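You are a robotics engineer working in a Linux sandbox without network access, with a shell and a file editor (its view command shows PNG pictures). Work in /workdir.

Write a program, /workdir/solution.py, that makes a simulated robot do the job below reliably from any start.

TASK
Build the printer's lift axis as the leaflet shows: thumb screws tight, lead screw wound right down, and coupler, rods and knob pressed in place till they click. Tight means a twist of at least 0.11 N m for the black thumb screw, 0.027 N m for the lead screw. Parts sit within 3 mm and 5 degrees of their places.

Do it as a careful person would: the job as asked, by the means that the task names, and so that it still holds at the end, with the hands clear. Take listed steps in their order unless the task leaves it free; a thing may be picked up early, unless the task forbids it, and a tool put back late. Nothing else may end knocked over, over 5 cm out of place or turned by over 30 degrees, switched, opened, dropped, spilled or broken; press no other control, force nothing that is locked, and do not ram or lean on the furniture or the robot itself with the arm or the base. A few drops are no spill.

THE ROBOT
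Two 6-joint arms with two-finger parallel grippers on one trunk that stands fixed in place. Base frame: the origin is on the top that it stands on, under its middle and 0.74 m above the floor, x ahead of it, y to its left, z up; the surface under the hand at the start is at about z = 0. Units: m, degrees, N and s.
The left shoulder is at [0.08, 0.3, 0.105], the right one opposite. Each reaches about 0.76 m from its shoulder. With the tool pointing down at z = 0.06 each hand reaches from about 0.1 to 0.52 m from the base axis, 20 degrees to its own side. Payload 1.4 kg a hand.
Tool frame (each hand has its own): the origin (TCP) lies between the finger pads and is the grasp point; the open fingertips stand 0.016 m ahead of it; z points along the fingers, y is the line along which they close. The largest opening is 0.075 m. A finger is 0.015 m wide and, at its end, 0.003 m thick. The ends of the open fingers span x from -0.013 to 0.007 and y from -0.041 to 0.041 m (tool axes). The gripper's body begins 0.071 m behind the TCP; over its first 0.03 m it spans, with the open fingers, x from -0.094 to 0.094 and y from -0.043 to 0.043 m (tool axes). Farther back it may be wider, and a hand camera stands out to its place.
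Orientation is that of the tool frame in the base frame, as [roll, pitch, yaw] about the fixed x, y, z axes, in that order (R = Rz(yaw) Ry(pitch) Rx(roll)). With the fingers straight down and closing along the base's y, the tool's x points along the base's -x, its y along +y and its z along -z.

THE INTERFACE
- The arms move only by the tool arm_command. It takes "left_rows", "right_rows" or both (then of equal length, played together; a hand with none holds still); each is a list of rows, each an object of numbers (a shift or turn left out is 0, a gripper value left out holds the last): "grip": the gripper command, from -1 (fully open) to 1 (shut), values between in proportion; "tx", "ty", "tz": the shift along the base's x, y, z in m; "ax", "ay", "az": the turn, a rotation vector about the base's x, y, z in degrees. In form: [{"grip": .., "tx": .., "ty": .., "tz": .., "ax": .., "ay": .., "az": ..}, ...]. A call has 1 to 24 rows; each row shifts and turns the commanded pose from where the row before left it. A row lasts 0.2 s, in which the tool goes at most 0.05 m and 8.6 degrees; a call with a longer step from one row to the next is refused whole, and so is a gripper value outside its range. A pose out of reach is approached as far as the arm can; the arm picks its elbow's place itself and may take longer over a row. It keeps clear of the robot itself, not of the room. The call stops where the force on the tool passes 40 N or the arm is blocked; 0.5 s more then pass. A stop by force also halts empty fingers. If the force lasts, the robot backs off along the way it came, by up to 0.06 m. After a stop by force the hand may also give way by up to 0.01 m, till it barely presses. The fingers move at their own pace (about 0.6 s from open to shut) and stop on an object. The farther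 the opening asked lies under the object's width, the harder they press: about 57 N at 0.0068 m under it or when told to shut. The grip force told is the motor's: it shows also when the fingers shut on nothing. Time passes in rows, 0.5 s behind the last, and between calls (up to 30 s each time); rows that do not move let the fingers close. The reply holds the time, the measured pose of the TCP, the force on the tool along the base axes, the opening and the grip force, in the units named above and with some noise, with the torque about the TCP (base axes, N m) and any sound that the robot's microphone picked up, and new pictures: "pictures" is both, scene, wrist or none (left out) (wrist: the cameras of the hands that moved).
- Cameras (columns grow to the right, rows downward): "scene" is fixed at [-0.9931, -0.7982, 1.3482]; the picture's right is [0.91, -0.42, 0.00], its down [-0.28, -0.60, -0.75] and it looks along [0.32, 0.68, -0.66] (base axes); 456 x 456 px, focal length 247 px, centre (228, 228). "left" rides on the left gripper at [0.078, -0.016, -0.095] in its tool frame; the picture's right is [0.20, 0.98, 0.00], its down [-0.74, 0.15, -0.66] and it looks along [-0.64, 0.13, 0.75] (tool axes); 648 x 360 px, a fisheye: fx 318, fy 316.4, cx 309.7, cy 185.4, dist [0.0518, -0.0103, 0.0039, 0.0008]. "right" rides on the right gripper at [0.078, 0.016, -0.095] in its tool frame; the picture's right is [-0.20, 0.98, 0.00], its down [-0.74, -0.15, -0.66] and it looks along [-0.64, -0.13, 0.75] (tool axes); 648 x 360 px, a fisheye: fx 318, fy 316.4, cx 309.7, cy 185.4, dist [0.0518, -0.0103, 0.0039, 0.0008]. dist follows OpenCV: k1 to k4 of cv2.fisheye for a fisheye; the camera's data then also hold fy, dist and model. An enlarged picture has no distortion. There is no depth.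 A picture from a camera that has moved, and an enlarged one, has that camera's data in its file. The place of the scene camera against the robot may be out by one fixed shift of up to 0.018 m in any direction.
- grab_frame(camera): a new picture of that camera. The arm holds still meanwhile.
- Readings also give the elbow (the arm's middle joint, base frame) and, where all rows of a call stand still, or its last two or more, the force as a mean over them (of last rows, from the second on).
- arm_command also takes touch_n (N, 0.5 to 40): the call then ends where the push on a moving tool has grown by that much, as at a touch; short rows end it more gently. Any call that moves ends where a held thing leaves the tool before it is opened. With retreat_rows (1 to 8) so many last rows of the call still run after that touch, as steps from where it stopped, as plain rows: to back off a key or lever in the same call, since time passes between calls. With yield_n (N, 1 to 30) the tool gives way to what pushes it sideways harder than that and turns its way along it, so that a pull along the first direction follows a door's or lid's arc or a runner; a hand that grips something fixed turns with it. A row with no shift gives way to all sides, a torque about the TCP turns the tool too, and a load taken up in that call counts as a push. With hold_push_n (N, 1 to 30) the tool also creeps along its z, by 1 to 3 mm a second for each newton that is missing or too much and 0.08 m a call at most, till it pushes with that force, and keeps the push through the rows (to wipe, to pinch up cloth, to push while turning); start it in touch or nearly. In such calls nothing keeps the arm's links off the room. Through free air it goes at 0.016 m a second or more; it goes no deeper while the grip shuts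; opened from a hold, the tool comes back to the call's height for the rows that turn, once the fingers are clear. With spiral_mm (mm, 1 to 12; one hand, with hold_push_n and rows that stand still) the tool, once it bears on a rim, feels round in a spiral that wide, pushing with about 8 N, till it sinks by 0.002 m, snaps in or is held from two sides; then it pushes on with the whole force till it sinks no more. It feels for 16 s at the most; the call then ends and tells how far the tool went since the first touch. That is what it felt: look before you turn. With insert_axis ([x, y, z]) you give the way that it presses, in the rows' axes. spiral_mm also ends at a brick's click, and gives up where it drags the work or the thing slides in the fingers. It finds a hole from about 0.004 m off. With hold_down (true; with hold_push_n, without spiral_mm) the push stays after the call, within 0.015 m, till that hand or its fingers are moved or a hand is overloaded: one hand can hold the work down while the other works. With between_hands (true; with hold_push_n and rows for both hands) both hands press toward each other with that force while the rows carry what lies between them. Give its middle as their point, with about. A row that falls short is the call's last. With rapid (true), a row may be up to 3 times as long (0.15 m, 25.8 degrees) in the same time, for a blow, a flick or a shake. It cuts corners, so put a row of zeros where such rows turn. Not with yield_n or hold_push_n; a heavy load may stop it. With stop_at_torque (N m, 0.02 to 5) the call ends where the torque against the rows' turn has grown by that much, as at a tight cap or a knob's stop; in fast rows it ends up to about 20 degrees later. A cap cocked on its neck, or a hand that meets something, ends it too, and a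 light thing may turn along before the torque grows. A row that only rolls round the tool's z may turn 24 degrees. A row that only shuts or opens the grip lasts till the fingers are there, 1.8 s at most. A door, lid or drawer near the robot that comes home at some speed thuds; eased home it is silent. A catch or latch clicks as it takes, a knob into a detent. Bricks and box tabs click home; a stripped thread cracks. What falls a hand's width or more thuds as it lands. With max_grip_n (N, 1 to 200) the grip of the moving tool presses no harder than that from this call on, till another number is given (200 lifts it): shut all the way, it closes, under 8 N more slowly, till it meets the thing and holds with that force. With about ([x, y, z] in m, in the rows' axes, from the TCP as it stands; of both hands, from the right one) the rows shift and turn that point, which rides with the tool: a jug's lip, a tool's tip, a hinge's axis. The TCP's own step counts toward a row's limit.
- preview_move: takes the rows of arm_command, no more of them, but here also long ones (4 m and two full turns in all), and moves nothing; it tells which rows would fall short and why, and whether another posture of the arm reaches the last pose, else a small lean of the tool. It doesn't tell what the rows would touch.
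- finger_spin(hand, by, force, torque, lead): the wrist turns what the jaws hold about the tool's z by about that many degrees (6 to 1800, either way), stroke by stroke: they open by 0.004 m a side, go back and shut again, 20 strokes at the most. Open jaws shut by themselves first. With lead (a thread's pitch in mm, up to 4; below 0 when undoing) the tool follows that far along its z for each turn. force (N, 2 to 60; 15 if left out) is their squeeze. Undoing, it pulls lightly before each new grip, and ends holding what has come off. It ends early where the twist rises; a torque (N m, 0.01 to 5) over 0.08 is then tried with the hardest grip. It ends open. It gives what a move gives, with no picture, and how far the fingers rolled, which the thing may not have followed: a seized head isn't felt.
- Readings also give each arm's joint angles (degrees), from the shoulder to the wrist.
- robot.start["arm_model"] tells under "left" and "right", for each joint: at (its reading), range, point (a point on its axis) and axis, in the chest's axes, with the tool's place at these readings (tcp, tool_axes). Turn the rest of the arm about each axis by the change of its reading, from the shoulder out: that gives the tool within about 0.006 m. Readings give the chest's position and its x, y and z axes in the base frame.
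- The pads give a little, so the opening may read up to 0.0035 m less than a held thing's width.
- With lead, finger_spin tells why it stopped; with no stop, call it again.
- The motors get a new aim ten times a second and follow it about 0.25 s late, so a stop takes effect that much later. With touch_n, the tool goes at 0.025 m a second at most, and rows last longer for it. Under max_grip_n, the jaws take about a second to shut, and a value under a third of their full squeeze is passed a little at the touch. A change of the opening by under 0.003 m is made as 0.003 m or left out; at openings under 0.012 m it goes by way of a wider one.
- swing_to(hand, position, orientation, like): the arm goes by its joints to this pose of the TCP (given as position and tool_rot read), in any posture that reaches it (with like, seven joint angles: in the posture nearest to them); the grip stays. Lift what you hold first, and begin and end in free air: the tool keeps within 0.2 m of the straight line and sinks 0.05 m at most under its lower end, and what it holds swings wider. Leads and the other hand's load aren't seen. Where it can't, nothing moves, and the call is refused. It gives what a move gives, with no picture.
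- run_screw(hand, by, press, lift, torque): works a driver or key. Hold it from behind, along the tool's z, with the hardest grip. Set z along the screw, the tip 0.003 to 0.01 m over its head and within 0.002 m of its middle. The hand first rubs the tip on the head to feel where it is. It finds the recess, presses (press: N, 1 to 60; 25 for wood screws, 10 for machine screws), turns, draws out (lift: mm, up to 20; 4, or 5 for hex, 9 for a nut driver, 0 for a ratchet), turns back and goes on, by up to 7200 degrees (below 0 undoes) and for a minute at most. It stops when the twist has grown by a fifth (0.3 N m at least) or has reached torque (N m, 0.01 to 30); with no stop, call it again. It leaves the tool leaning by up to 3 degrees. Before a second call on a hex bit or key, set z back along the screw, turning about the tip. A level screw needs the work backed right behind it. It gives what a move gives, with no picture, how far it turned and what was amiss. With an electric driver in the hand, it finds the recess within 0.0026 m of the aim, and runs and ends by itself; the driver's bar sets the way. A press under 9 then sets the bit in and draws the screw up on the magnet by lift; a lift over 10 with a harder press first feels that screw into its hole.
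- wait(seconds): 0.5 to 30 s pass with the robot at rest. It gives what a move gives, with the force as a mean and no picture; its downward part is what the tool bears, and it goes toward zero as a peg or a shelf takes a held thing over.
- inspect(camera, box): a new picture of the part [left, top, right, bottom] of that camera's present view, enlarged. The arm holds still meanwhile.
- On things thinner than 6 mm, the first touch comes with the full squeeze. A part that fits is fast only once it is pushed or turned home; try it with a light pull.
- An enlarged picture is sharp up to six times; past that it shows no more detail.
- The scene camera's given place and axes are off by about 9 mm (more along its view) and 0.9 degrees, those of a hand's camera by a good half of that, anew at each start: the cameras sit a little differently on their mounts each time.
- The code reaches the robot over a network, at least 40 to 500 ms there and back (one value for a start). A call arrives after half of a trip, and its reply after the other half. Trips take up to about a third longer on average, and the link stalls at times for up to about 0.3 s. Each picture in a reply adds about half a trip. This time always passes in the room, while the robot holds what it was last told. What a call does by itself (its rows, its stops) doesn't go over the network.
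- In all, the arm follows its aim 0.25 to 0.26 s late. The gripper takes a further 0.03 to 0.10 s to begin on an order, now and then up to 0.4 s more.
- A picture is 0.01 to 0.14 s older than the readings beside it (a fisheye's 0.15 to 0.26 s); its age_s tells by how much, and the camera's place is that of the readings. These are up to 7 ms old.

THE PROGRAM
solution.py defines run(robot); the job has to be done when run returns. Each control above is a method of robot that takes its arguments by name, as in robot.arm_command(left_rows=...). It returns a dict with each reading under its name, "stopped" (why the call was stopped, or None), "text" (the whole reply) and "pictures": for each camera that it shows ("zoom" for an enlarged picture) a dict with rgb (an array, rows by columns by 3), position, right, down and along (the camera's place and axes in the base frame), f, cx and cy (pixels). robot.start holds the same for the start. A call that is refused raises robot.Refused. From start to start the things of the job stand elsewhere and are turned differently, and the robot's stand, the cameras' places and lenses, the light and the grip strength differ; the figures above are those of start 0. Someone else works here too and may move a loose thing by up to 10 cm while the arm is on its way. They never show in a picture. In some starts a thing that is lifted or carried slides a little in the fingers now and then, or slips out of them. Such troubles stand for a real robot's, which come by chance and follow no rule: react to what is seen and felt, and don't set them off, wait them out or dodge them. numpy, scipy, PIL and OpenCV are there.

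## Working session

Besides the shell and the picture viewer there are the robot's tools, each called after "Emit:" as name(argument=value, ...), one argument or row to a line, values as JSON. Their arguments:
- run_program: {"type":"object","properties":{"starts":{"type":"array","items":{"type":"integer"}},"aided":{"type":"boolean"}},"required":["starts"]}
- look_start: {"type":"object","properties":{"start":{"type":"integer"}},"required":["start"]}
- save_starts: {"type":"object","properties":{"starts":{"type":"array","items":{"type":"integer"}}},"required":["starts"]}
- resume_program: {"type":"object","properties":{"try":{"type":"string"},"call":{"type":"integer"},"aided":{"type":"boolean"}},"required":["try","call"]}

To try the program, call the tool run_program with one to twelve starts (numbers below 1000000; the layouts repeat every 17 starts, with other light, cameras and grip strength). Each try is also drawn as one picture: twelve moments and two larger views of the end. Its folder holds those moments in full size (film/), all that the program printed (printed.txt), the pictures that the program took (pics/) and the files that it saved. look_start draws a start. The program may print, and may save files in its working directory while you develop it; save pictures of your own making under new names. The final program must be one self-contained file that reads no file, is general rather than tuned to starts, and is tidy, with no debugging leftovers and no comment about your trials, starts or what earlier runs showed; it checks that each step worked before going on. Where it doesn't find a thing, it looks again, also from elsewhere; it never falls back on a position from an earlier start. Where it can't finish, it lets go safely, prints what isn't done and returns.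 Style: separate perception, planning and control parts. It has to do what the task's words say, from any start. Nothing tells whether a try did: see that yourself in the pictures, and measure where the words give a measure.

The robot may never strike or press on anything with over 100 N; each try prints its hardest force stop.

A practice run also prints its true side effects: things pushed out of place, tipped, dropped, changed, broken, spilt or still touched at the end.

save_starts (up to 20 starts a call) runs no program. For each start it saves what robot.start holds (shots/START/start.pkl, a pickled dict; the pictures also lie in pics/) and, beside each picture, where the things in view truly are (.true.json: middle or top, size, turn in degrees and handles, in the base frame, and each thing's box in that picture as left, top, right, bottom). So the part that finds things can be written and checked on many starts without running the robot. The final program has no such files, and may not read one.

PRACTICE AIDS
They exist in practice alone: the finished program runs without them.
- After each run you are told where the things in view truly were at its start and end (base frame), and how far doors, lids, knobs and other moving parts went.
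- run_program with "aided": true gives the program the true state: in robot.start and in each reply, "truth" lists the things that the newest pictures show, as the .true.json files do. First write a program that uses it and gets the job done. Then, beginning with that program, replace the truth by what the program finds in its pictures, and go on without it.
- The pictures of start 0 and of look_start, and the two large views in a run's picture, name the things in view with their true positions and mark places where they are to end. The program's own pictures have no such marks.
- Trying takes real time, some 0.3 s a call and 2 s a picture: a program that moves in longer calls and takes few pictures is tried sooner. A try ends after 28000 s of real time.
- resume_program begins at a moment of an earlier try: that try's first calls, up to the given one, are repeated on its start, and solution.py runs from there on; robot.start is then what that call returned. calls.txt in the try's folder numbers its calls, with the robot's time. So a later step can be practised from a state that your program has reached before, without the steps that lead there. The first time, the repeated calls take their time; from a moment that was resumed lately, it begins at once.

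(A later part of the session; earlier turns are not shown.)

```bash
cd /workdir; cat dev/src/f_map.py dev/src/g_plan.py
```

```text
def shades(view):
    """For each pixel of a wide picture, how much it looks like the table's wood and like each material."""
    tones = view.tones(view.smooth)
    red, blue, light = np.moveaxis(tones, -1, 0)
    woody = step(0.085 - np.abs(red), 0.02) * step(0.1 - np.abs(blue), 0.025) * step(0.13 - blue + red, 0.025)
    light = light - np.percentile(light[woody >= min(0.5, woody.max())], 65)
    found = {colour: likeness(colour, tones) for colour in ('teal', 'blue', 'gold')}
    warm, redder = likeness('red', tones), step(blue + 0.2, 0.08)
    plain = np.clip(1 - warm - sum(found.values()), 0, 1)
    dark, neutral = step(-0.75 - light, 0.15), step(blue - red - 0.12, 0.03)
    return {**found, 'red': warm * redder, 'orange': warm * (1 - redder), 'wood': woody * step(light + 0.95, 0.12),
            'dark': plain * dark, 'white': plain * neutral * step(light + 0.45, 0.1), 'grey': plain * np.maximum(neutral, dark)}


class TableMap:
    """What several wide pictures agree on, over a grid on the table."""

    CELL = 0.0025

    def __init__(self, belief, shots, known):
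        low, high = (-0.04, -0.62), (0.68, 0.62)
        self.low, self.views, self.levels = np.array(low), [], {}
        self.grid = np.stack(np.meshgrid(*(np.arange(a, b, self.CELL) for a, b in zip(low, high)), indexing='ij'), -1)
        for shot in shots:
            to_camera = inverse(belief.camera_then(shot.hand, *shot.readings[shot.hand][:2])[0])
            maps = shades(shot.view)
            seen = self.open_pixels(belief, shot, to_camera, known)
            self.views.append((shot.view, to_camera, np.stack([255 * seen * m for m in (1, *maps.values())], -1).astype(np.uint8)))
        self.colours = list(maps)

    @staticmethod
    def open_pixels(belief, shot, to_camera, known):
        """The pixels of a shot that neither the robot nor a known part covers."""
        view, seen = shot.view, np.ones(shot.view.rgb.shape[:2], np.uint8)

        def cover(points):
            if (points[:, 2] > 0.01).all():
                ways = (points[:, None] + np.linspace(0, 1, 4)[:, None, None, None] * (points - points[:, None])).reshape(-1, 3)
                cv2.fillConvexPoly(seen, cv2.convexHull(np.rint(view.project(ways)).astype(np.int32)), 0)

        for hand in HANDS:
            frames = to_camera @ belief.camera_then(hand, *shot.readings[hand][:2])[1]
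            for side, first in itertools.product((-1, 1), range(len(FINGER_SECTIONS) - 1)):
                cover(apply(frames[6], finger_corners(shot.readings[hand][2], side, FINGER_SECTIONS[first:first + 2])))
            centres, radii = arm_balls(frames, hand_balls(hand))
            first = len(hand_balls(hand)) * (hand == shot.hand)
            for centre, radius in zip(centres[first:], radii[first:]):
                cover(centre + 1.25 * radius * BALL_POINTS)
        for name in known:
            for solid in shape_of(name):
                rim = solid.outline[::max(1, len(solid.outline) // 9)]
                cover(apply(to_camera @ belief.pose(name), [(*p, z) for p in rim for z in (solid.z0, solid.z1)]))
        return cv2.erode(seen, np.ones((5, 5), np.uint8)).astype(np.float32)

    def votes(self, points):
        """For points in the room: in how many pictures each is seen, and in how many it has each colour."""
        total = 0.0
        for view, to_camera, layers in self.views:
            local = apply(to_camera, points)
            pixels = np.rint(view.project(local)).astype(int)
            usable = view.holds(pixels, 1) & (local[..., 2] > 0.04)
            weight = usable * np.clip((0.75 - np.linalg.norm(local, axis=-1)) / 0.25, 0, 1)
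            pixels *= usable[..., None]
            total = total + (weight / 255)[..., None].astype(np.float32) * layers[pixels[..., 1], pixels[..., 0]]
        return total[..., 0], dict(zip(self.colours, np.moveaxis(total[..., 1:], -1, 0)))

    def level(self, height):
        height = round(height / 0.004) * 0.004
        if height not in self.levels:
            self.levels[height] = self.votes(np.dstack([self.grid, np.full(self.grid.shape[:2], height)]))
        return self.levels[height]

    def candidates(self, name):
        """Merits and poses of the places where a part may rest, best first."""
        main, best = main_solid(name), np.zeros(self.grid.shape[:2], np.float32)
        broad = [solid for solid in shape_of(name) if np.ptp(solid.outline[:, 0]) > 0.8 * np.ptp(main.outline[:, 0])]
        poses, choice = [], np.zeros(best.shape, int)
        for rest in resting_poses(name):
            low, high = np.sort(apply(rest, np.outer([broad[0].z0, broad[-1].z1], Z))[:, 2])
            height = (low + high) / 2 if is_lying(rest) else max(high - 0.005, (low + high) / 2)
            seen, votes = self.level(height)
            own = sum(votes[colour] for colour in LOOKS.get(kind_of(name), [main.colour])) / (seen + 0.3)
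            bare = np.minimum(1, (votes['wood'] + 0.2) / (0.4 * seen + 0.2))
            for yaw in yaws_of(name, rest, 7.5 if main.z1 - main.z0 > 0.1 or symmetry_of(name) else 22.5):
                inside, ring = self.stencil(name, turn(Z, yaw) @ rest, height)
                merit = cv2.filter2D(own, -1, inside - 0.7 * ring) + 0.6 * (cv2.filter2D(bare, -1, ring) - 1)
                choice[merit > best], best = len(poses), np.maximum(best, merit)
                poses.append(turn(Z, yaw) @ rest)
        peaks = np.argwhere((best > 0.22) & (best == cv2.dilate(best, np.ones((11, 11)))))
        found = [(float(best[i, j]), shift(*self.grid[i, j]) @ poses[choice[i, j]]) for i, j in peaks]
        return sorted(found, key=lambda candidate: -candidate[0])

    def stencil(self, name, pose, height):
        """Weights for the cells within a part's main body, and for a ring round the part."""
        cells = int((reach_of(name) + 0.01) / self.CELL)
        span = self.CELL * np.arange(-cells, cells + 1)
        points = np.array(list(itertools.product(span, span, [height])))
        blocks = blocks_of(name, pose)
        inside = np.min([block.distance(points) for block in blocks], 0) < -0.001
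        gap = np.min([block.distance(np.c_[points[:, :2], np.full(len(points), block.pose[2, 3])]) for block in blocks], 0)
        return [(mask / mask.sum()).reshape(len(span), -1).astype(np.float32) for mask in (inside, (gap > 0.003) & (gap < 0.009))]

    def heights(self):
        """How high things may stand on each cell: till a picture shows wood through the room above it."""
        seen, votes = self.level(0.004)
        wood = votes['wood'] > 0.3 * seen
        on_table_ = cv2.erode((wood[np.abs(self.grid[:, 0, 0] - 0.22) < 0.12].mean(0) > 0.3).astype(np.uint8), np.ones((21, 1)))[:, 0] > 0
        standing = ((seen > 0.9) | (self.grid[..., 0] > 0.56)) & ~wood & on_table_
        standing = cv2.morphologyEx(standing.astype(np.uint8), cv2.MORPH_OPEN, np.ones((3, 3))) > 0
        heights = 0.012 * standing
        for height in np.arange(0.012, 0.28, 0.01):
            count, colours = self.votes(np.c_[self.grid[standing], np.full(standing.sum(), height)])
            blind = (count < 0.5) & (self.grid[standing][:, 0] < 0.35)
            standing[standing] = (colours['wood'] < np.maximum(0.7, 0.2 * count)) & ~blind
            heights[standing] = height + 0.01
        return np.minimum(cv2.morphologyEx(heights, cv2.MORPH_CLOSE, np.ones((5, 5))), self.leaflet_slopes(heights > 0))

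    def leaflet_slopes(self, covered):
        """The greatest height on each cell that the leaflets have, which lean back from their front edges."""
        seen, votes = self.level(0.004)
        limit = np.full(covered.shape, np.inf)
        paper = cv2.morphologyEx(covered.astype(np.uint8), cv2.MORPH_OPEN, np.ones((31, 31)))
        count, labels = cv2.connectedComponents(paper)
        for label in range(1, count):
            sheet = labels == label
            if votes['white'][sheet].sum() > 0.4 * seen[sheet].sum():
                sheet = covered & (cv2.dilate(sheet.astype(np.uint8), np.ones((9, 41))) > 0)
                front = cv2.erode(np.where(sheet, self.grid[..., 0], 9.0).min(0), np.ones((21, 1)))[:, 0]
                limit[sheet] = np.maximum(0.02, 0.03 + 2.4 * (self.grid[..., 0] - front))[sheet]
        return limit


LOOKS = {'motor': ['grey'], 'stand': ['grey'], 'rod': ['grey'], 'lead screw': ['grey'], 'carriage': ['orange', 'red', 'gold'],
         'strap': ['orange', 'red']}
BALL_POINTS = unit([p for p in itertools.product((-1, 0, 1), repeat=3) if sum(map(abs, p)) in (1, 3)])


# ======================================================================================
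# Planning
# ======================================================================================

class Block:
    """A box or an upright cylinder (in its own frame) that the arms keep clear of."""

    def __init__(self, pose, half, is_round=False):
        self.pose, self.half, self.is_round = pose, np.array(half, float), is_round
        self.extent = np.abs(pose[:3, :3]) @ self.half

    def distance(self, points):
        over = np.abs((points - self.pose[:3, 3]) @ self.pose[:3, :3])
        if self.is_round:
            over = np.c_[np.hypot(over[:, 0], over[:, 1]) - self.half[0], over[:, 2] - self.half[2]]
        else:
            over -= self.half
        return np.sqrt((np.maximum(over, 0) ** 2).sum(1)) + np.minimum(over.max(1), 0)


class Clutter:
    """All that stands on the table beside the known parts, from its height on each cell of a map."""

    def __init__(self, table):
        self.cell, self.ground = 2 * table.CELL, table.grid[1::2, 1::2] - table.CELL / 2
        self.heights = cv2.dilate(table.heights(), np.ones((2, 2)))[1::2, 1::2]
        self.low, self.levels = np.r_[self.ground[0, 0], 0.0], np.arange(0, 0.33, self.cell)
        self.extent = (np.r_[self.heights.shape, len(self.levels)] - 1) * self.cell / 2
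        self.pose = shift(*self.low + self.extent)
        self.erase(TRUNK, 0.03)

    def erase(self, blocks, margin):
        """Takes the cells under and round known things out of the clutter."""
        ground = np.c_[self.ground.reshape(-1, 2), np.zeros(self.heights.size)]
        self.heights[np.min([block.distance(ground) for block in blocks], 0).reshape(self.heights.shape) < margin] = 0
        self.field = distance_transform_edt(self.heights[..., None] <= self.levels) * self.cell - self.cell / 2

    def distance(self, points):
        return map_coordinates(self.field, ((points - self.low) / self.cell).T, order=1, mode='nearest')


def blocks_of(name, pose):
    found = []
    for solid in shape_of(name):
        low, high = bounds([solid])
        found.append(Block(pose @ shift(*(low + high) / 2), (high - low) / 2, solid.circle is not None))
    return found


TRUNK = [Block(shift(0, 0, 0.25), (0.042, 0.042, 0.25), True),
         Block(np.eye(4), (0.062, 0.062, 0.015), True),
         *(Block(shift(*shoulder(hand)), (0.044, 0.044, 0.064), True) for hand in HANDS),
         *(Block(shift(*shoulder(hand)), (0.038, 0.102, 0.012)) for hand in HANDS)]
WIDE_BERTH = 0.03


def gaps(centres, radii, blocks):
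    """How far each ball is from the table and the blocks, up to a wide berth."""
    points, radius = centres.reshape(-1, 3), np.broadcast_to(radii, centres.shape[:-1]).ravel()
    gap = np.minimum(points[:, 2] - radius, WIDE_BERTH)
    if len(points):
        reach = radius + WIDE_BERTH
        low, high = (points - reach[:, None]).T.copy(), (points + reach[:, None]).T.copy()
        least, most = low.min(1), high.max(1)
        for block in blocks:
            a, b = block.pose[:3, 3] - block.extent, block.pose[:3, 3] + block.extent
            if (b > least).all() and (a < most).all():
                near = np.flatnonzero((low[2] < b[2]) & (low[0] < b[0]) & (high[0] > a[0])
                                      & (low[1] < b[1]) & (high[1] > a[1]))
                gap[near] = np.minimum(gap[near], block.distance(points[near]) - radius[near])
    return gap.reshape(centres.shape[:-1])


def body_balls(belief, hand, q, opening):
    """Balls of an arm at one or more postures, as the other arm must avoid them."""
    fingers = finger_balls(opening)
    centres, radii = arm_balls(belief.links(hand, q), np.vstack([fingers[-26:], fingers[:20:3], hand_balls(hand)]))
    return centres.reshape(-1, 3), np.broadcast_to(radii, centres.shape[:-1]).ravel()


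class Space:
    """The room as one arm meets it, with its fingers at some opening and perhaps a part in them."""

    def __init__(self, belief, hand, blocks, opening, cargo=None, other=None):
        self.belief, self.hand, self.blocks, self.other = belief, hand, blocks + TRUNK, other
        self.fingers = finger_balls(opening)
        self.on_tool = np.vstack([self.fingers, hand_balls(hand)] + ([] if cargo is None else [cargo]))

    def slack(self, q):
        """Degrees left to the nearest joint limit; negative beyond it."""
        reading = q - self.belief.errors[self.hand][0]
        return np.nan_to_num(np.minimum(reading - LOWEST, HIGHEST - reading).min(-1), nan=-90.0)

    def clearance(self, q):
        """The least gap between the arm and anything else, for each posture. The body needs more."""
        q = np.atleast_2d(q)
        centres, radii = arm_balls(self.belief.links(self.hand, q), self.on_tool)
        count = len(self.on_tool)
        moving = np.r_[:count, count + BELOW_ELBOW:len(radii)]
        gap = gaps(centres[:, moving], radii[moving], self.blocks).min(1)
        gap = np.minimum(gap, wrist_reach(q) - 0.055)
        coarse = np.r_[:len(self.fingers):5, len(self.fingers):count]
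        own = count + np.arange(BELOW_ELBOW)
        apart = np.linalg.norm(centres[:, coarse, None] - centres[:, None, own], axis=-1)
        gap = np.minimum(gap, (apart - radii[coarse, None] - radii[own]).min((1, 2)) - 0.006)
        if self.other is not None:
            mine = np.r_[coarse, count + BELOW_ELBOW - 2:len(radii)]
            apart = cdist(centres[:, mine].reshape(-1, 3), self.other[0]) - self.other[1]
            gap = np.minimum(gap, (apart.min(1).reshape(len(q), -1) - radii[mine]).min(1) - 0.02)
        return gap

    def postures(self, poses, least_slack=2.0):
        """Joint angles and clearance for tool poses; the clearance is -1 out of reach."""
        q = self.belief.solve(self.hand, poses)
        gap = np.full(q.shape[:-1], -1.0)
        reachable = self.slack(q) >= least_slack
        if reachable.any():
            chosen = q[reachable]
            gap[reachable] = np.concatenate([self.clearance(chosen[i:i + 400]) for i in range(0, len(chosen), 400)])
        return q, gap

    def route(self, start, goal, berth=0.018):
        """Postures that lead from start to goal in straight legs of the joints, or None.

        The way keeps a berth from all things, but near its ends only as much as these have."""
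        rng, nodes = np.random.default_rng(0), np.array([start, goal])
        at_ends, blocked, free = self.clearance(nodes) - 0.002, set(), set()

        def clear(q):
            away = cdist(q * JOINT_SWEEP, np.array([start, goal]) * JOINT_SWEEP)
            needed = (at_ends + np.maximum(0, 0.2 * away - 0.008)).min(1)
            return self.clearance(q) >= np.minimum(berth, needed)

        for count in (0, 30, 90, 200):
            stones = self.stepping_stones(start, goal, count, rng)
            nodes = np.vstack([nodes, stones[clear(stones)]]) if len(stones) else nodes
            lengths = cdist(nodes * JOINT_SWEEP, nodes * JOINT_SWEEP) + 0.03
            for a, b in blocked:
                lengths[a, b] = lengths[b, a] = 0
            for _ in range(200):
                before, way = dijkstra(lengths, indices=1, return_predecessors=True)[1], [0]
                if before[0] < 0:
                    break
                while way[-1] != 1:
                    way.append(before[way[-1]])
                for a, b in zip(way, way[1:]):
                    if (a, b) not in free and not clear(np.linspace(nodes[a], nodes[b], int(lengths[a, b] / 0.012))).all():
                        blocked.add((a, b))
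                        lengths[a, b] = lengths[b, a] = 0
                        break
                    free.add((a, b))
                else:
                    return nodes[way[1:]]
        return None

    def stepping_stones(self, start, goal, count, rng):
        """Postures between two others and above them, and some a little way from either."""
        if not count:
            return np.zeros((0, 6))
        share = np.clip(rng.uniform(-0.4, 1.4, (count, 1)), 0, 1)
        lifted = rng.uniform([-25, -50, -40, -45, -20, -25], [25, 5, 25, 20, 20, 25], (count, 6))
        q = start + share * (goal - start) + lifted * rng.uniform(0.2, 1.2, (count, 1))
        near = []
        for T in self.belief.frames(self.hand, np.array([start, goal]))[:, 6]:
            near += [moved(T, rise * Z) for rise in (0.03, 0.06, 0.1) if count < 50]
            for back, aside, tilt in rng.uniform([0, -0.08, -25], [0.08, 0.03, 25], (count // 6, 3)):
                near.append(T @ shift(aside, 0, -back) @ turn(Y, tilt))
        q = np.vstack([q, self.belief.solve(self.hand, np.array(near))])
        return q[self.slack(q) > 2]


JOINT_SWEEP = np.radians([0.35, 0.4, 0.38, 0.27, 0.2, 0.14])


def viewing_poses(mount, target, distances, elevations, rolls, asides):
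    """Tool poses whose camera sees the target from these places, past the fingertips and so many degrees aside."""
    grids = np.meshgrid(distances, elevations, np.arange(0, 360, 12), rolls, (8, 17), asides)
    d, elevation, azimuth, roll, past, aside = (grid.ravel() for grid in grids)
    sight = Rotation.from_euler('ZYX', np.c_[azimuth, elevation, roll], degrees=True)
    axis = sight * Rotation.from_euler('YZ', np.c_[-past, aside], degrees=True)
    camera = np.tile(np.eye(4), (len(d), 1, 1))
    camera[:, :3, :3] = axis.as_matrix() @ np.c_[Y, Z, X]
    camera[:, :3, 3] = target - d[:, None] * sight.apply(X)
    return camera @ inverse(mount)
```

```bash
cd /workdir; cat dev/src/g_tgrasp.py
```

```text
class Hold:
    """A way to pinch a part: its width there, the heights and sideways places of the pinch (best first)
    how much wider the fingers open to take it and the way they leave it by, in the tool's axes; all in mm.
    An endwise pinch closes along the part's axis."""

    TILTS = np.array([0, 10, 20, 26, 32, 38, 44, 50, 55, 60, 70, 80, 90, 105, 120, 135, 150])

    def __init__(self, width, heights, places=(0,), spare=13, way_out=(0, 0, -45), endwise=False):
        self.width, self.heights, self.places = width * MM, np.array(heights) * MM, np.array(places) * MM
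        self.spare, self.way_out, self.endwise = spare * MM, np.array(way_out) * MM, endwise

    def narrow(self):
        return Hold(self.width / MM, self.heights / MM, self.places / MM, 6, self.way_out / MM)

    def backed(self, poses, share=1.0):
        return poses @ shift(*share * self.way_out)

    def grasps(self, lean):
        """Tool poses in the frame of a part that leans so far, and their costs."""
        tilts = self.TILTS[np.abs(self.TILTS - lean) <= 48]
        depths = np.array([0, 2, 3.5, 5] if 45 < lean < 135 else [0]) * MM
        options = list(itertools.product(enumerate(self.heights), self.places, np.union1d(tilts, -tilts), depths))
        across = turn(X, 90) if self.endwise else np.eye(4)
        return (np.array([shift(place, 0, height) @ across @ turn(Y, -tilt) @ DOWN @ shift(*-PINCH - depth * Z)
                          for (_, height), place, tilt, depth in options]),
                np.array([0.25 * rank + 40 * abs(place) + 300 * depth for (rank, _), place, _, depth in options]))


SIDEWAYS = (-30, 0, -10)
HOLDS = {
    'foot': Hold(54, (21,), (36, -36, 42, -42)),
    'motor': Hold(42, (30, 32.5)),
    'strap': Hold(34, (8.6, 9.4), (0, 18, -18)),
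    'screw': Hold(17, (27,)),
    'coupler': Hold(19, (15, 18)),
    'rod': Hold(10, (108, 116, 100, 125, 135), way_out=SIDEWAYS),
    'sleeve': Hold(20, (48, 54, 40, 30, 20, 12)),
    'carriage': Hold(34, (9.2, 10), (0, 22, -22)),
    'bushing': Hold(21, (20.5,)),
    'lead screw': Hold(8, (85, 95, 105, 75, 65), way_out=SIDEWAYS),
    'top block': Hold(34, (9.5, 11), (0, 22, -22)),
    'knob': Hold(26, (9.5, 11)),
}
WEIGHTS = {'foot': 2.0, 'motor': 2.7, 'rod': 1.0, 'carriage': 0.5, 'lead screw': 0.5, 'top block': 0.5}
SPARE_TO_LEAVE, HOVER = 0.008, 0.016


def hold_of(name):
    return HOLDS[kind_of(name)]


def holds_for(name, pose):
    """The usual hold of a part, then those for one that lies close to something."""
    length = bounds(shape_of(name))[1][2] / MM
    holds = [hold_of(name), hold_of(name).narrow()]
    if 80 < lean_of(pose) < 100 and length < 62:
        holds.append(Hold(length, (length / 2,), spare=9, endwise=True))
    return holds


def spins_of(name, pose):
    """The turns about its axis under which a part at this pose looks the same and can be pinched level."""
    count, first = symmetry_of(name) or 24, 0.0
    if is_lying(pose):
        count, first = 2, 0.0 if symmetry_of(name) else heading(pose[2, :2])
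    return np.array([turn(Z, first + 360 * k / count) for k in range(count)])


class Seat:
    """Where a part is to go and how it gets there; heights are in mm above that place.

    At each entry the part meets something narrow, at its rest it stops by its own weight, and it may
    be let go by as much as its fall above that. The guides are the parts that it is fitted to."""

    def __init__(self, pose, entries=(), guides=(), rest=0, fall=0, push=0, thread=None, parent='foot'):
        self.pose, self.parent, self.guides, self.push, self.thread = pose, parent, guides, push, thread
        self.entries, self.rest, self.fall = np.array(entries) * MM, rest * MM, fall * MM
        self.top = max(self.entries, default=0.0)

    def falls(self):
        return [fall for fall in np.array([0, 5, 10, 16, 24, 34, 46]) * MM if fall <= self.fall]


class Thread:
    """A thread's pitch in mm, how it is held and squeezed (N) for winding, and the twist (N m) that it is given.

    The fingers follow the sinking screw over its last so many mm."""

    def __init__(self, pitch, hold, squeeze, twist, follow=0):
        self.pitch, self.hold, self.squeeze, self.twist, self.follow = pitch * MM, hold, squeeze, twist, follow * MM


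class Move:
    """A planned way to take a part: by which hand, under which spin of the part, and where it will be left."""

    def __init__(self, cost, hand, hold, grasp, spin, seat):
        self.cost, self.hand, self.hold, self.grasp, self.spin, self.seat = cost, hand, hold, grasp, spin, seat


def station_costs(full, bare, hold, poses, rises, push):
    """For tool poses at which a part is taken or left: how poor each is; inf where it can't be done.

    The open hand must be able to back off, the hand with the part to stand so much higher, and the
    motors to aim far enough for the push."""
    stops = [(full, hold.backed(poses, share)) for share in (0, 0.33, 1)]
    stops += [(bare, moved(poses, rise * Z)) for rise in rises]
    cost = (np.degrees(np.arccos(np.clip(-poses[:, 2, 2], -1, 1))) / 32) ** 2
    alive = np.flatnonzero(np.all([full.slack(full.belief.solve(full.hand, stop)) > 1.5 for _, stop in stops], 0))
    if push and len(alive):
        q = full.belief.solve(full.hand, poses[alive])
        ahead = yielding(full.hand, q, push)
        cost[alive] += 0.4 * np.maximum(0, 2 - full.slack(q + ahead)) + (push / strongest_push(full.hand, q)) ** 2
    for space, stop in stops:
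        q, gap = space.postures(stop[alive], 1.5)
        good = gap >= 0.0008
        alive, q, gap = alive[good], q[good], gap[good]
        cost[alive] += 0.6 * np.exp(-gap / 0.003) + 0.5 * np.exp(-space.slack(q) / 4) + 0.1 * (q[:, 4] / 40) ** 2
    result = np.full(len(poses), np.inf)
    result[alive] = cost[alive]
    return result


class Planner:
    """Chooses hands, grasps, viewpoints and spots on the table."""

    def __init__(self, link, belief):
        self.link, self.belief, self.clutter = link, belief, list(UNSEEN)

    def parts(self, without=None):
        return [block for name in self.belief.parts() if name != without for block in blocks_of(name, self.belief.pose(name))]

    def blocks(self, without=None):
        return self.clutter + self.parts(without)

    def body(self, hand, postures=()):
        q = np.vstack([self.belief.true_joints(hand), *postures])
        return body_balls(self.belief, hand, q, self.link.opening(hand))

    def space(self, hand, others_postures=(), opening=None):
        """The room as it is now, and with the other arm also at these postures."""
        held, cargo = self.belief.held_by(hand), None
        if held:
            cargo = part_balls(held)
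            cargo[:, :3] = apply(self.belief.local[held], cargo[:, :3])
        return Space(self.belief, hand, self.blocks(held), opening or self.link.opening(hand), cargo,
                     self.body(OTHER[hand], others_postures))

    def stations(self, hand, name, pose, hold, grasps, rises, spare, push=0):
        """For each grasp: the cost of taking or leaving a part at a pose, and the best spin for it."""
        spins, blocks, opening = spins_of(name, pose), self.blocks(name), hold.width + spare
        full = Space(self.belief, hand, blocks + blocks_of(name, pose), opening)
        poses = (pose @ spins @ grasps[:, None]).reshape(-1, 4, 4)
        cost = station_costs(full, Space(self.belief, hand, blocks, opening), hold, poses, rises, push).reshape(-1, len(spins))
        return cost.min(1), spins[cost.argmin(1)]

    def lift_for(self, name):
        """How far a part is raised to be free of what it stands in."""
        if self.belief.parent[name] == 'foot':
            return SEATS[name].top + HOVER - self.misfit(name)[0][2]
        return 0.032 if name in RACKED else 0.02

    def misfit(self, name):
        """How far a part on the foot lies from its seat, and by what angle it is turned from it."""
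        T = inverse(SEATS[name].pose) @ self.belief.local[name]
        turned = wrap(yaw_of(T), 360 / symmetry_of(name)) if symmetry_of(name) else 0.0
        return apply(T, middle_of(name)) - middle_of(name), float(np.hypot(lean_of(T), turned))

    def taking(self, hand, name, pose, hold, grasps):
        return self.stations(hand, name, pose, hold, grasps, [self.lift_for(name)], hold.spare)

    def leaving(self, hand, name, seat, hold, grasps):
        """For each grasp: the cost of bringing a part to its seat, its spin there and the height it is let go at."""
        cost, spins = np.full(len(grasps), np.inf), np.tile(np.eye(4), (len(grasps), 1, 1))
        heights = np.zeros(len(grasps))
        for fall in seat.falls():
            open_ = np.flatnonzero(cost > 90 * fall + 1)
            if len(open_):
                height = (0.0 if seat.push else seat.rest) + fall
                rises = np.linspace(0, seat.top + HOVER - height, 2 + int(seat.top / 0.04))[1:]
                pose = moved(self.belief.pose(seat.parent) @ seat.pose, height * Z)
                new, spin = self.stations(hand, name, pose, hold, grasps[open_], rises, SPARE_TO_LEAVE, seat.push / 2)
                better = new + 90 * fall < cost[open_]
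                chosen = open_[better]
                cost[chosen], spins[chosen], heights[chosen] = new[better] + 90 * fall, spin[better], height
        return cost, spins, heights

    def direct(self, name, pose, seat, hold):
        """The best way to bring a part from a pose to a seat in one hand, or None."""
        grasps, costs = hold.grasps(lean_of(pose))
        moves = []
        for hand in HANDS:
            take, spins = self.taking(hand, name, pose, hold, grasps)
            possible = np.flatnonzero(np.isfinite(take))
            if len(possible):
                total = (costs + take)[possible] + self.leaving(hand, name, seat, hold, grasps[possible])[0]
                best = possible[total.argmin()]
                moves.append(Move(total.min(), hand, hold, grasps[best], spins[best], seat))
        return min((move for move in moves if move.cost < np.inf), key=lambda move: move.cost, default=None)

    def pressing(self, name, seat):
        """The best way to pinch a part that rests on its seat, so as to push it home; or None."""
        hold, moves = hold_of(name), []
        grasps, costs = hold.grasps(0.0)
        for hand in HANDS:
            cost, spins = self.stations(hand, name, self.belief.pose(name), hold, grasps, [], SPARE_TO_LEAVE, 2 * seat.push)
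            best = (cost + costs).argmin()
            moves.append(Move(cost[best] + costs[best], hand, hold, grasps[best], spins[best], seat))
        return min((move for move in moves if move.cost < np.inf), key=lambda move: move.cost, default=None)

    def free_spots(self, name):
        """A few spots on the table with room for a part, near it and in good reach."""
        grid = np.array(list(itertools.product(np.arange(0.1, 0.46, 0.015), np.arange(-0.48, 0.48, 0.015), [0.008])))
        room = np.min([block.distance(grid) for block in self.blocks(name) + TRUNK], 0)
        spare = room - reach_of(name)
        wishes = [self.belief.pose(name)[:2, 3], (0.28, 0.0), (0.38, 0.0), (0.32, 0.2), (0.32, -0.2), (0.2, 0.1), (0.2, -0.1)]
        cost = cdist(wishes, grid[:, :2]) + 4 * np.maximum(0, 0.035 - spare) + (spare < 0.008)
        return grid[np.unique(cost.argmin(1)), :2]

    def rests(self, name):
        """Steady poses for a part on free spots of the table."""
        return [on_table(*spot, yaw) @ rest for spot, rest in itertools.product(self.free_spots(name), resting_poses(name))
                if lean_of(rest) < 120 and heart_of(name)[2] * rest[2, 2] < 2 * hold_of(name).width
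                for yaw in yaws_of(name, rest, 30 if symmetry_of(name) else 45)]

    def relay(self, name, seat, hold):
        """The best move to a spot on the table from which a part can be brought on to its seat, or None."""
        pose, moves = self.belief.pose(name), []
        for via in self.rests(name):
            onward = self.direct(name, via, seat, hold_of(name))
            first = onward and self.direct(name, pose, Seat(via, parent='base'), hold)
            if first:
                first.cost = 0.5 * first.cost + onward.cost + 2
                moves.append(first)
        return min(moves, key=lambda move: move.cost, default=None)

    def refuge(self, hand, name, hold):
        """The best place to set a held part down: on the table or in its hole of the stand."""
        seats = [Seat(pose, parent='base', fall=16) for pose in self.rests(name)]
        if name in RACKED and 'stand' in self.belief.local:
            seats.append(Seat(RACKED[name], [(top_of('stand')[2] - RACKED[name][2, 3]) / MM], fall=5, parent='stand'))
        costs = [self.leaving(hand, name, seat, hold, inverse(self.belief.local[name])[None])[0][0] for seat in seats]
        return seats[int(np.argmin(costs))]

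    def strain(self, foot):
        """The cost of the hardest part to fit with the foot at a pose; round parts can be fitted from any side."""
        before, worst = self.belief.snapshot(), 0.0
        self.belief.local['foot'] = foot
        for name, seat in SEATS.items():
            if symmetry_of(name) and worst < np.inf:
                grasps, costs = hold_of(name).grasps(0.0)
                worst = max(worst, min((costs + self.leaving(hand, name, seat, hold_of(name), grasps)[0]).min() for hand in HANDS))
            self.belief.put(name, 'foot', seat.pose, spread(1, 1))
        self.belief.go_back(before)
        return worst

    def foot_site(self):
        """A pose a little way off at which the foot serves better than where it stands, or None."""
        foot, balls = self.belief.pose('foot'), part_balls('foot')
        best = (min(self.strain(foot), 99) - 1.5, None)
        ways = [(0, 0)] + [0.03 * np.array([np.cos(a), np.sin(a)]) for a in np.radians(np.arange(0, 360, 60))]
        for way, angle in itertools.product(ways, (0, 22, -22)) if best[0] > 4 else ():
            site = moved(foot, np.r_[way, 0.0]) @ turn(Z, angle)
            if gaps(apply(site, balls[:, :3] * [1, 1, 0]) + 0.01 * Z, 0.0, self.blocks('foot') + TRUNK).min() > 0.0095:
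                best = min(best, (self.strain(site) + 10 * norm(way) + abs(angle) / 100, site), key=lambda option: option[0])
        return best[1]

    def transfer(self, name, seat):
        """The next move that brings a part toward its seat."""
        pose = self.belief.pose(name)
        for hold in holds_for(name, pose):
            grasps = hold.grasps(lean_of(pose))[0]
            if any(np.isfinite(self.taking(hand, name, pose, hold, grasps)[0]).any() for hand in HANDS):
                moves = [None if hold.endwise else self.direct(name, pose, seat, hold)]
                if moves[0] is None or moves[0].cost > 9:
                    moves.append(self.relay(name, seat, hold))
                if any(moves):
                    return min(filter(None, moves), key=lambda move: move.cost)
        return None

    def lookouts(self, hand, target, distances, elevations, others_postures=(), berth=0.022, tried=(), along=None):
        """Postures from which a hand's camera sees a point, best along some line, and how poor each is."""
        space, mount = self.space(hand, others_postures), self.belief.local[camera_of(hand)]
        for rolls, asides in (((-22, 0, 22), (0,)), ((-50, 0, 50), (-32, 32))):
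            poses = viewing_poses(mount, target, distances, elevations, rolls, asides)
            q, gap = space.postures(poses, 3)
            if (gap > berth).sum() > 8:
                break
        q, eye = q[gap > berth], (poses[gap > berth] @ mount)[:, :3, 3]
        distance = np.linalg.norm(eye - target, axis=1)
        sight = target + unit(eye - target)[:, None] * np.array([12, 18, 25, 33, 42, 52, 64, 78, 94, 112, 135])[:, None] * MM
        hidden = (gaps(sight, 0.002, space.blocks) < 0).any(1)
        shaded = (cdist(sight[:, 3:].reshape(-1, 3), space.other[0]) < space.other[1] + 0.012).any(1).reshape(-1, 8).any(1)
        cost = 2.0 * hidden + 3.0 * shaded + 6 * distance + np.linalg.norm((q - self.belief.true_joints(hand)) * JOINT_SWEEP, axis=1)
        if along is not None:
            aligned = np.abs(unit(eye - target) @ along)
            q, eye, cost = q[aligned > 0.33], eye[aligned > 0.33], (cost + 5 * (1 - aligned))[aligned > 0.33]
        for place in tried:
            cost += 3 * np.exp(-(np.linalg.norm(unit(eye - target) - unit(place - target), axis=1) / 0.5) ** 2)
        return q, cost

    def strokes(self, name, seat):
        """The hand, grasp and tool headings that wind a screw farthest in one stroke, and the heading to come by; or None."""
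        hold, best = seat.thread.hold, (0.0, None)
        axis = frame(origin=(self.belief.pose(seat.parent) @ seat.pose)[:3, 3])
        grasps, costs = hold.grasps(0.0)
        angles = np.arange(0, -360, -10.0)
        poses = axis @ np.array([turn(Z, angle) for angle in angles]) @ grasps[:, None]
        raised = moved(poses, seat.thread.follow * Z)
        for hand in HANDS:
            space = Space(self.belief, hand, self.blocks(name), hold.width + hold.spare)
            q, gap = space.postures(poses, 4)
            free = (gap > 0.0015) & (space.postures(raised, 4)[1] > 0.0015)
            doors = np.all([space.postures(hold.backed(raised, share), 2)[1] > 0.0015 for share in (0.33, 0.67, 1)], 0)
            onward = free & np.roll(free, -1, 1) & (np.abs(np.roll(q, -1, 1) - q).max(2) < 25)
            for grasp, cost, row, door in zip(grasps, costs, onward, doors):
                lengths = [np.r_[np.roll(row, -first), False].argmin() for first in range(len(row))]
                first = int(np.argmax(lengths))
                steps = np.arange(lengths[first] + 1)
                ways_in = steps[np.roll(door, -first)[steps]]
                merit = lengths[first] / (1 + 0.1 * cost + (180 - lean_of(grasp)) / 100)
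                if lengths[first] > 2 and len(ways_in) and merit > best[0]:
                    headings = angles[first] - 10 * steps
                    best = (merit, (hand, grasp, headings, headings[ways_in[len(ways_in) // 3]]))
        return best[1]
```

```bash
cd /workdir; cat dev/src/h_control.py
```

```text
# ======================================================================================
# Control
# ======================================================================================

class Setback(Exception):
    """Something did not go as planned; the step may be tried again."""


class Link:
    """Talks to the robot and keeps its newest readings."""

    def __init__(self, robot, belief):
        self.robot, self.belief = robot, belief
        self.readings, self.clicks = {}, 0
        self.take(robot.start)

    def take(self, reply):
        self.readings.update(reply)
        self.clicks += any(line.startswith('heard') and ('snap' in line or 'click' in line) for line in reply['text'].splitlines())
        for hand in HANDS:
            if hand + '_position' in reply:
                q = solve_joints(hand, self.read_pose(hand))
                coarse = joints_of(hand, reply[hand + '_joint angles'])
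                self.belief.note_joints(hand, q if np.abs(q - coarse).max() < 0.5 else coarse)
        return reply

    def call(self, control, **arguments):
        try:
            reply = getattr(self.robot, control)(**arguments)
        except self.robot.Refused as refusal:
            raise Setback(f'{control} was refused: {refusal}') from refusal
        TRACE('call', control=control, arguments=arguments, reply=reply)
        return self.take(reply)

    def picture(self, hand, box=None):
        if box is None:
            return self.call('grab_frame', camera=hand)['pictures'][hand]
        return self.call('inspect', camera=hand, box=box)['pictures']['zoom']

    def read_pose(self, hand):
        axes = Rotation.from_euler('xyz', self.readings[hand + '_tool_rot'], degrees=True).as_matrix()
        return frame(axes, self.readings[hand + '_position'])

    def opening(self, hand):
        return self.readings[hand + '_gripper_width']

    def force(self, hand):
        return np.array(self.readings[hand + '_wrist_force'])

    def clock(self):
        return self.readings['clock']


def row_between(A, B):
    shift_, turn_ = B[:3, 3] - A[:3, 3], np.degrees(to_twist(frame(B[:3, :3] @ A[:3, :3].T))[3:])
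    return dict(zip(('tx', 'ty', 'tz', 'ax', 'ay', 'az'), map(float, np.r_[shift_, turn_])))


def grip_for(opening):
    return float(np.clip(1 - opening / 0.0378, -1, 1)) if opening < FULL_OPENING - 0.001 else -1.0


class Arm:
    """Moves one hand to true poses.

    The joints are springs with friction, so each is aimed ahead by its slack and by what the load
    and the wanted push bend it."""

    USUAL_SLACK = np.array([0.2, 0.3, 0.45, 0.38, 0.36, 0.4])
    USUAL_TRAIL = np.array([0.0, 0.17, -0.3, 0.12, -0.1, 0.0])

    def __init__(self, link, belief, hand):
        self.link, self.belief, self.hand = link, belief, hand
        self.aim = belief.reading[hand].copy()
        self.trail, self.slack = self.USUAL_TRAIL.copy(), self.USUAL_SLACK.copy()
        self.weight = self.push = 0.0

    def joints(self):
        return self.belief.true_joints(self.hand)

    def pose(self):
        return self.belief.pose(self.hand)

    def opening(self):
        return self.link.opening(self.hand)

    def carry(self, weight):
        self.weight = self.belief.load[self.hand] = weight

    def send(self, aims, grip=None, rest=0, **options):
        """Plays one row for each aim of the joints; gives the last reply."""
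        poses = tool_at(self.hand, np.vstack([self.aim, aims]))
        rows = [row_between(A, B) for A, B in zip(poses, poses[1:])] + [{} for _ in range(rest)]
        if grip is not None:
            rows[0]['grip'] = grip
        for first in range(0, len(rows), 24):
            reply = self.link.call('arm_command', **{self.hand + '_rows': rows[first:first + 24]}, **options)
            if 'out of reach' in reply['text']:
                self.find_aim()
                return {**reply, 'stopped': 'a pose was out of reach'}
            if reply['stopped']:
                self.lose_aim()
                return reply
        self.aim = aims[-1].copy()
        return reply

    def lose_aim(self):
        self.aim, self.push = self.belief.reading[self.hand].copy(), 0.0
        self.belief.load[self.hand] = self.weight

    def find_aim(self):
        """Sets the motors' aim to where the arm stands."""
        self.lose_aim()
        self.link.call('swing_to', hand=self.hand, position=self.link.readings[self.hand + '_position'],
                       orientation=self.link.readings[self.hand + '_tool_rot'], like=self.link.readings[self.hand + '_joint angles'])

    def follow(self, path, pace=1.0, grip=None, rest=1, push=None, twist=0.0, **options):
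        """Goes through true postures from where the arm stands.

        A push (N, downward) is given where the hand touches something, a twist (N m) turns it about the vertical."""
        path = np.vstack([self.joints(), path])
        start = self.belief.reading[self.hand]
        fine = np.linspace(0, len(path) - 1, max(40, 4 * len(path)))
        path = np.c_[tuple(np.interp(fine, np.arange(len(path)), joint) for joint in path.T)]
        ahead = path[np.minimum(np.arange(len(path)) + 10, len(path) - 1)]
        behind = path[np.maximum(np.arange(len(path)) - (30 if len(fine) == 40 else 10), 0)]
        way = np.where(np.abs(ahead - behind) > 0.025, np.sign(ahead - behind), 0.0)
        pushes = np.interp(np.arange(len(path)), [0, 39], [self.push, push or 0.0])
        self.push = push or 0.0
        self.belief.load[self.hand] = self.weight - self.push
        readings = self.belief.readings_for(self.hand, path, np.where(way == 0, self.belief.play[self.hand], way))
        bend = yielding(self.hand, path, self.weight - pushes)
        bend -= twist * joint_twists(chain(self.hand, path[-1]))[5] / STIFFNESS
        aims = np.clip(readings + self.trail + way * self.slack - bend, LOWEST - [0, 0, 20, 0, 0, 0], HIGHEST)
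        reply = self.send(self.paced(aims, pace), grip, rest, **options)
        if push is None:
            if reply['stopped']:
                raise Setback(f'the {self.hand} arm stopped: {reply["stopped"]}')
            self.learn_friction(way[-1], self.belief.reading[self.hand] - start, readings[-1] - start)
        return reply

    def paced(self, aims, pace):
        """Picks the aims that make rows of even length, with a gentle start and end."""
        aims = np.vstack([np.linspace(self.aim, aims[0], 12), aims[1:]])
        poses = tool_at(self.hand, aims)
        steps = np.linalg.norm(np.diff(poses[:, :3, 3], axis=0), axis=1) / 0.042
        turns = np.linalg.norm(np.diff(poses[:, :3, :3], axis=0), axis=(1, 2)) / np.sqrt(2) / np.radians(7.4)
        rows = np.r_[0, np.cumsum(np.maximum(steps, turns) / pace + 1e-9)]
        count = int(np.ceil(rows[-1]))
        lengths = np.r_[0.6, np.ones(count - 1), 0.4] if rows[-1] > 0.6 else np.ones(1)
        marks = np.cumsum(lengths) / lengths.sum() * rows[-1]
        return np.c_[tuple(np.interp(marks, rows, joint) for joint in aims.T)]

    def learn_friction(self, way, went, asked):
        short = np.clip(asked - went, -0.7, 0.7)
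        stuck = np.abs(went) < 0.05
        short = np.where(stuck, way * np.minimum(np.abs(asked), 0.15), short)
        self.trail = np.clip(self.trail + 0.3 * short, self.USUAL_TRAIL - 1.2, self.USUAL_TRAIL + 1.2)
        self.slack = np.clip(self.slack + 0.05 * way * short, 0.3 * self.USUAL_SLACK, 2 * self.USUAL_SLACK)

    def line(self, goal, point=(0, 0, 0)):
        """Postures that carry a point of the tool straight to where it lies at the goal pose."""
        at = shift(*point)
        A, B = self.pose() @ at, goal @ at
        twist = to_twist(inverse(A) @ B)
        count = 1 + int(max(norm(twist[:3]) / 0.006, np.degrees(norm(twist[3:])) / 3))
        return self.postures([between(A, B, share) @ inverse(at) for share in np.arange(1, count + 1) / count])

    def postures(self, poses):
        path = self.belief.solve(self.hand, np.array(poses))
        beyond = np.maximum(LOWEST - path, path - HIGHEST) + self.belief.errors[self.hand][0] * np.sign(-path)
        if not (beyond < 3).all() or np.abs(np.diff(np.vstack([self.joints(), path]), axis=0)).max() > 40:
            raise Setback('a pose is out of reach')
        return path

    def glide(self, goal, point=(0, 0, 0), pace=0.5, **options):
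        return self.follow(self.line(goal, point), pace, **options)

    def miss(self, goal, point):
        return apply(self.pose(), point) - apply(goal, point)

    def settle(self, goal, point=(0, 0, 0), within=0.0005, tries=10):
        """Corrects the pose till a point of the tool is over its place; gives the sideways miss."""
        for attempt in range(tries):
            miss = self.miss(goal, point)
            TRACE('settle', miss=(miss * 1e3).round(1), dq=(self.joints() - self.belief.solve(self.hand, goal)).round(2))
            if norm(miss * [1, 1, 0.4]) < within * (1 + 0.1 * attempt) and norm(to_twist(inverse(goal) @ self.pose())[3:]) < 0.015:
                break
            self.glide(goal, point, rest=0)
        TRACE('settled', q=self.belief.reading[self.hand], F=self.link.force(self.hand))
        return norm(self.miss(goal, point)[:2])

    def grip(self, opening, force=None):
        limit = {} if force is None else {'max_grip_n': force}
        return self.link.call('arm_command', **{self.hand + '_rows': [{'grip': grip_for(opening)}]}, **limit)
```

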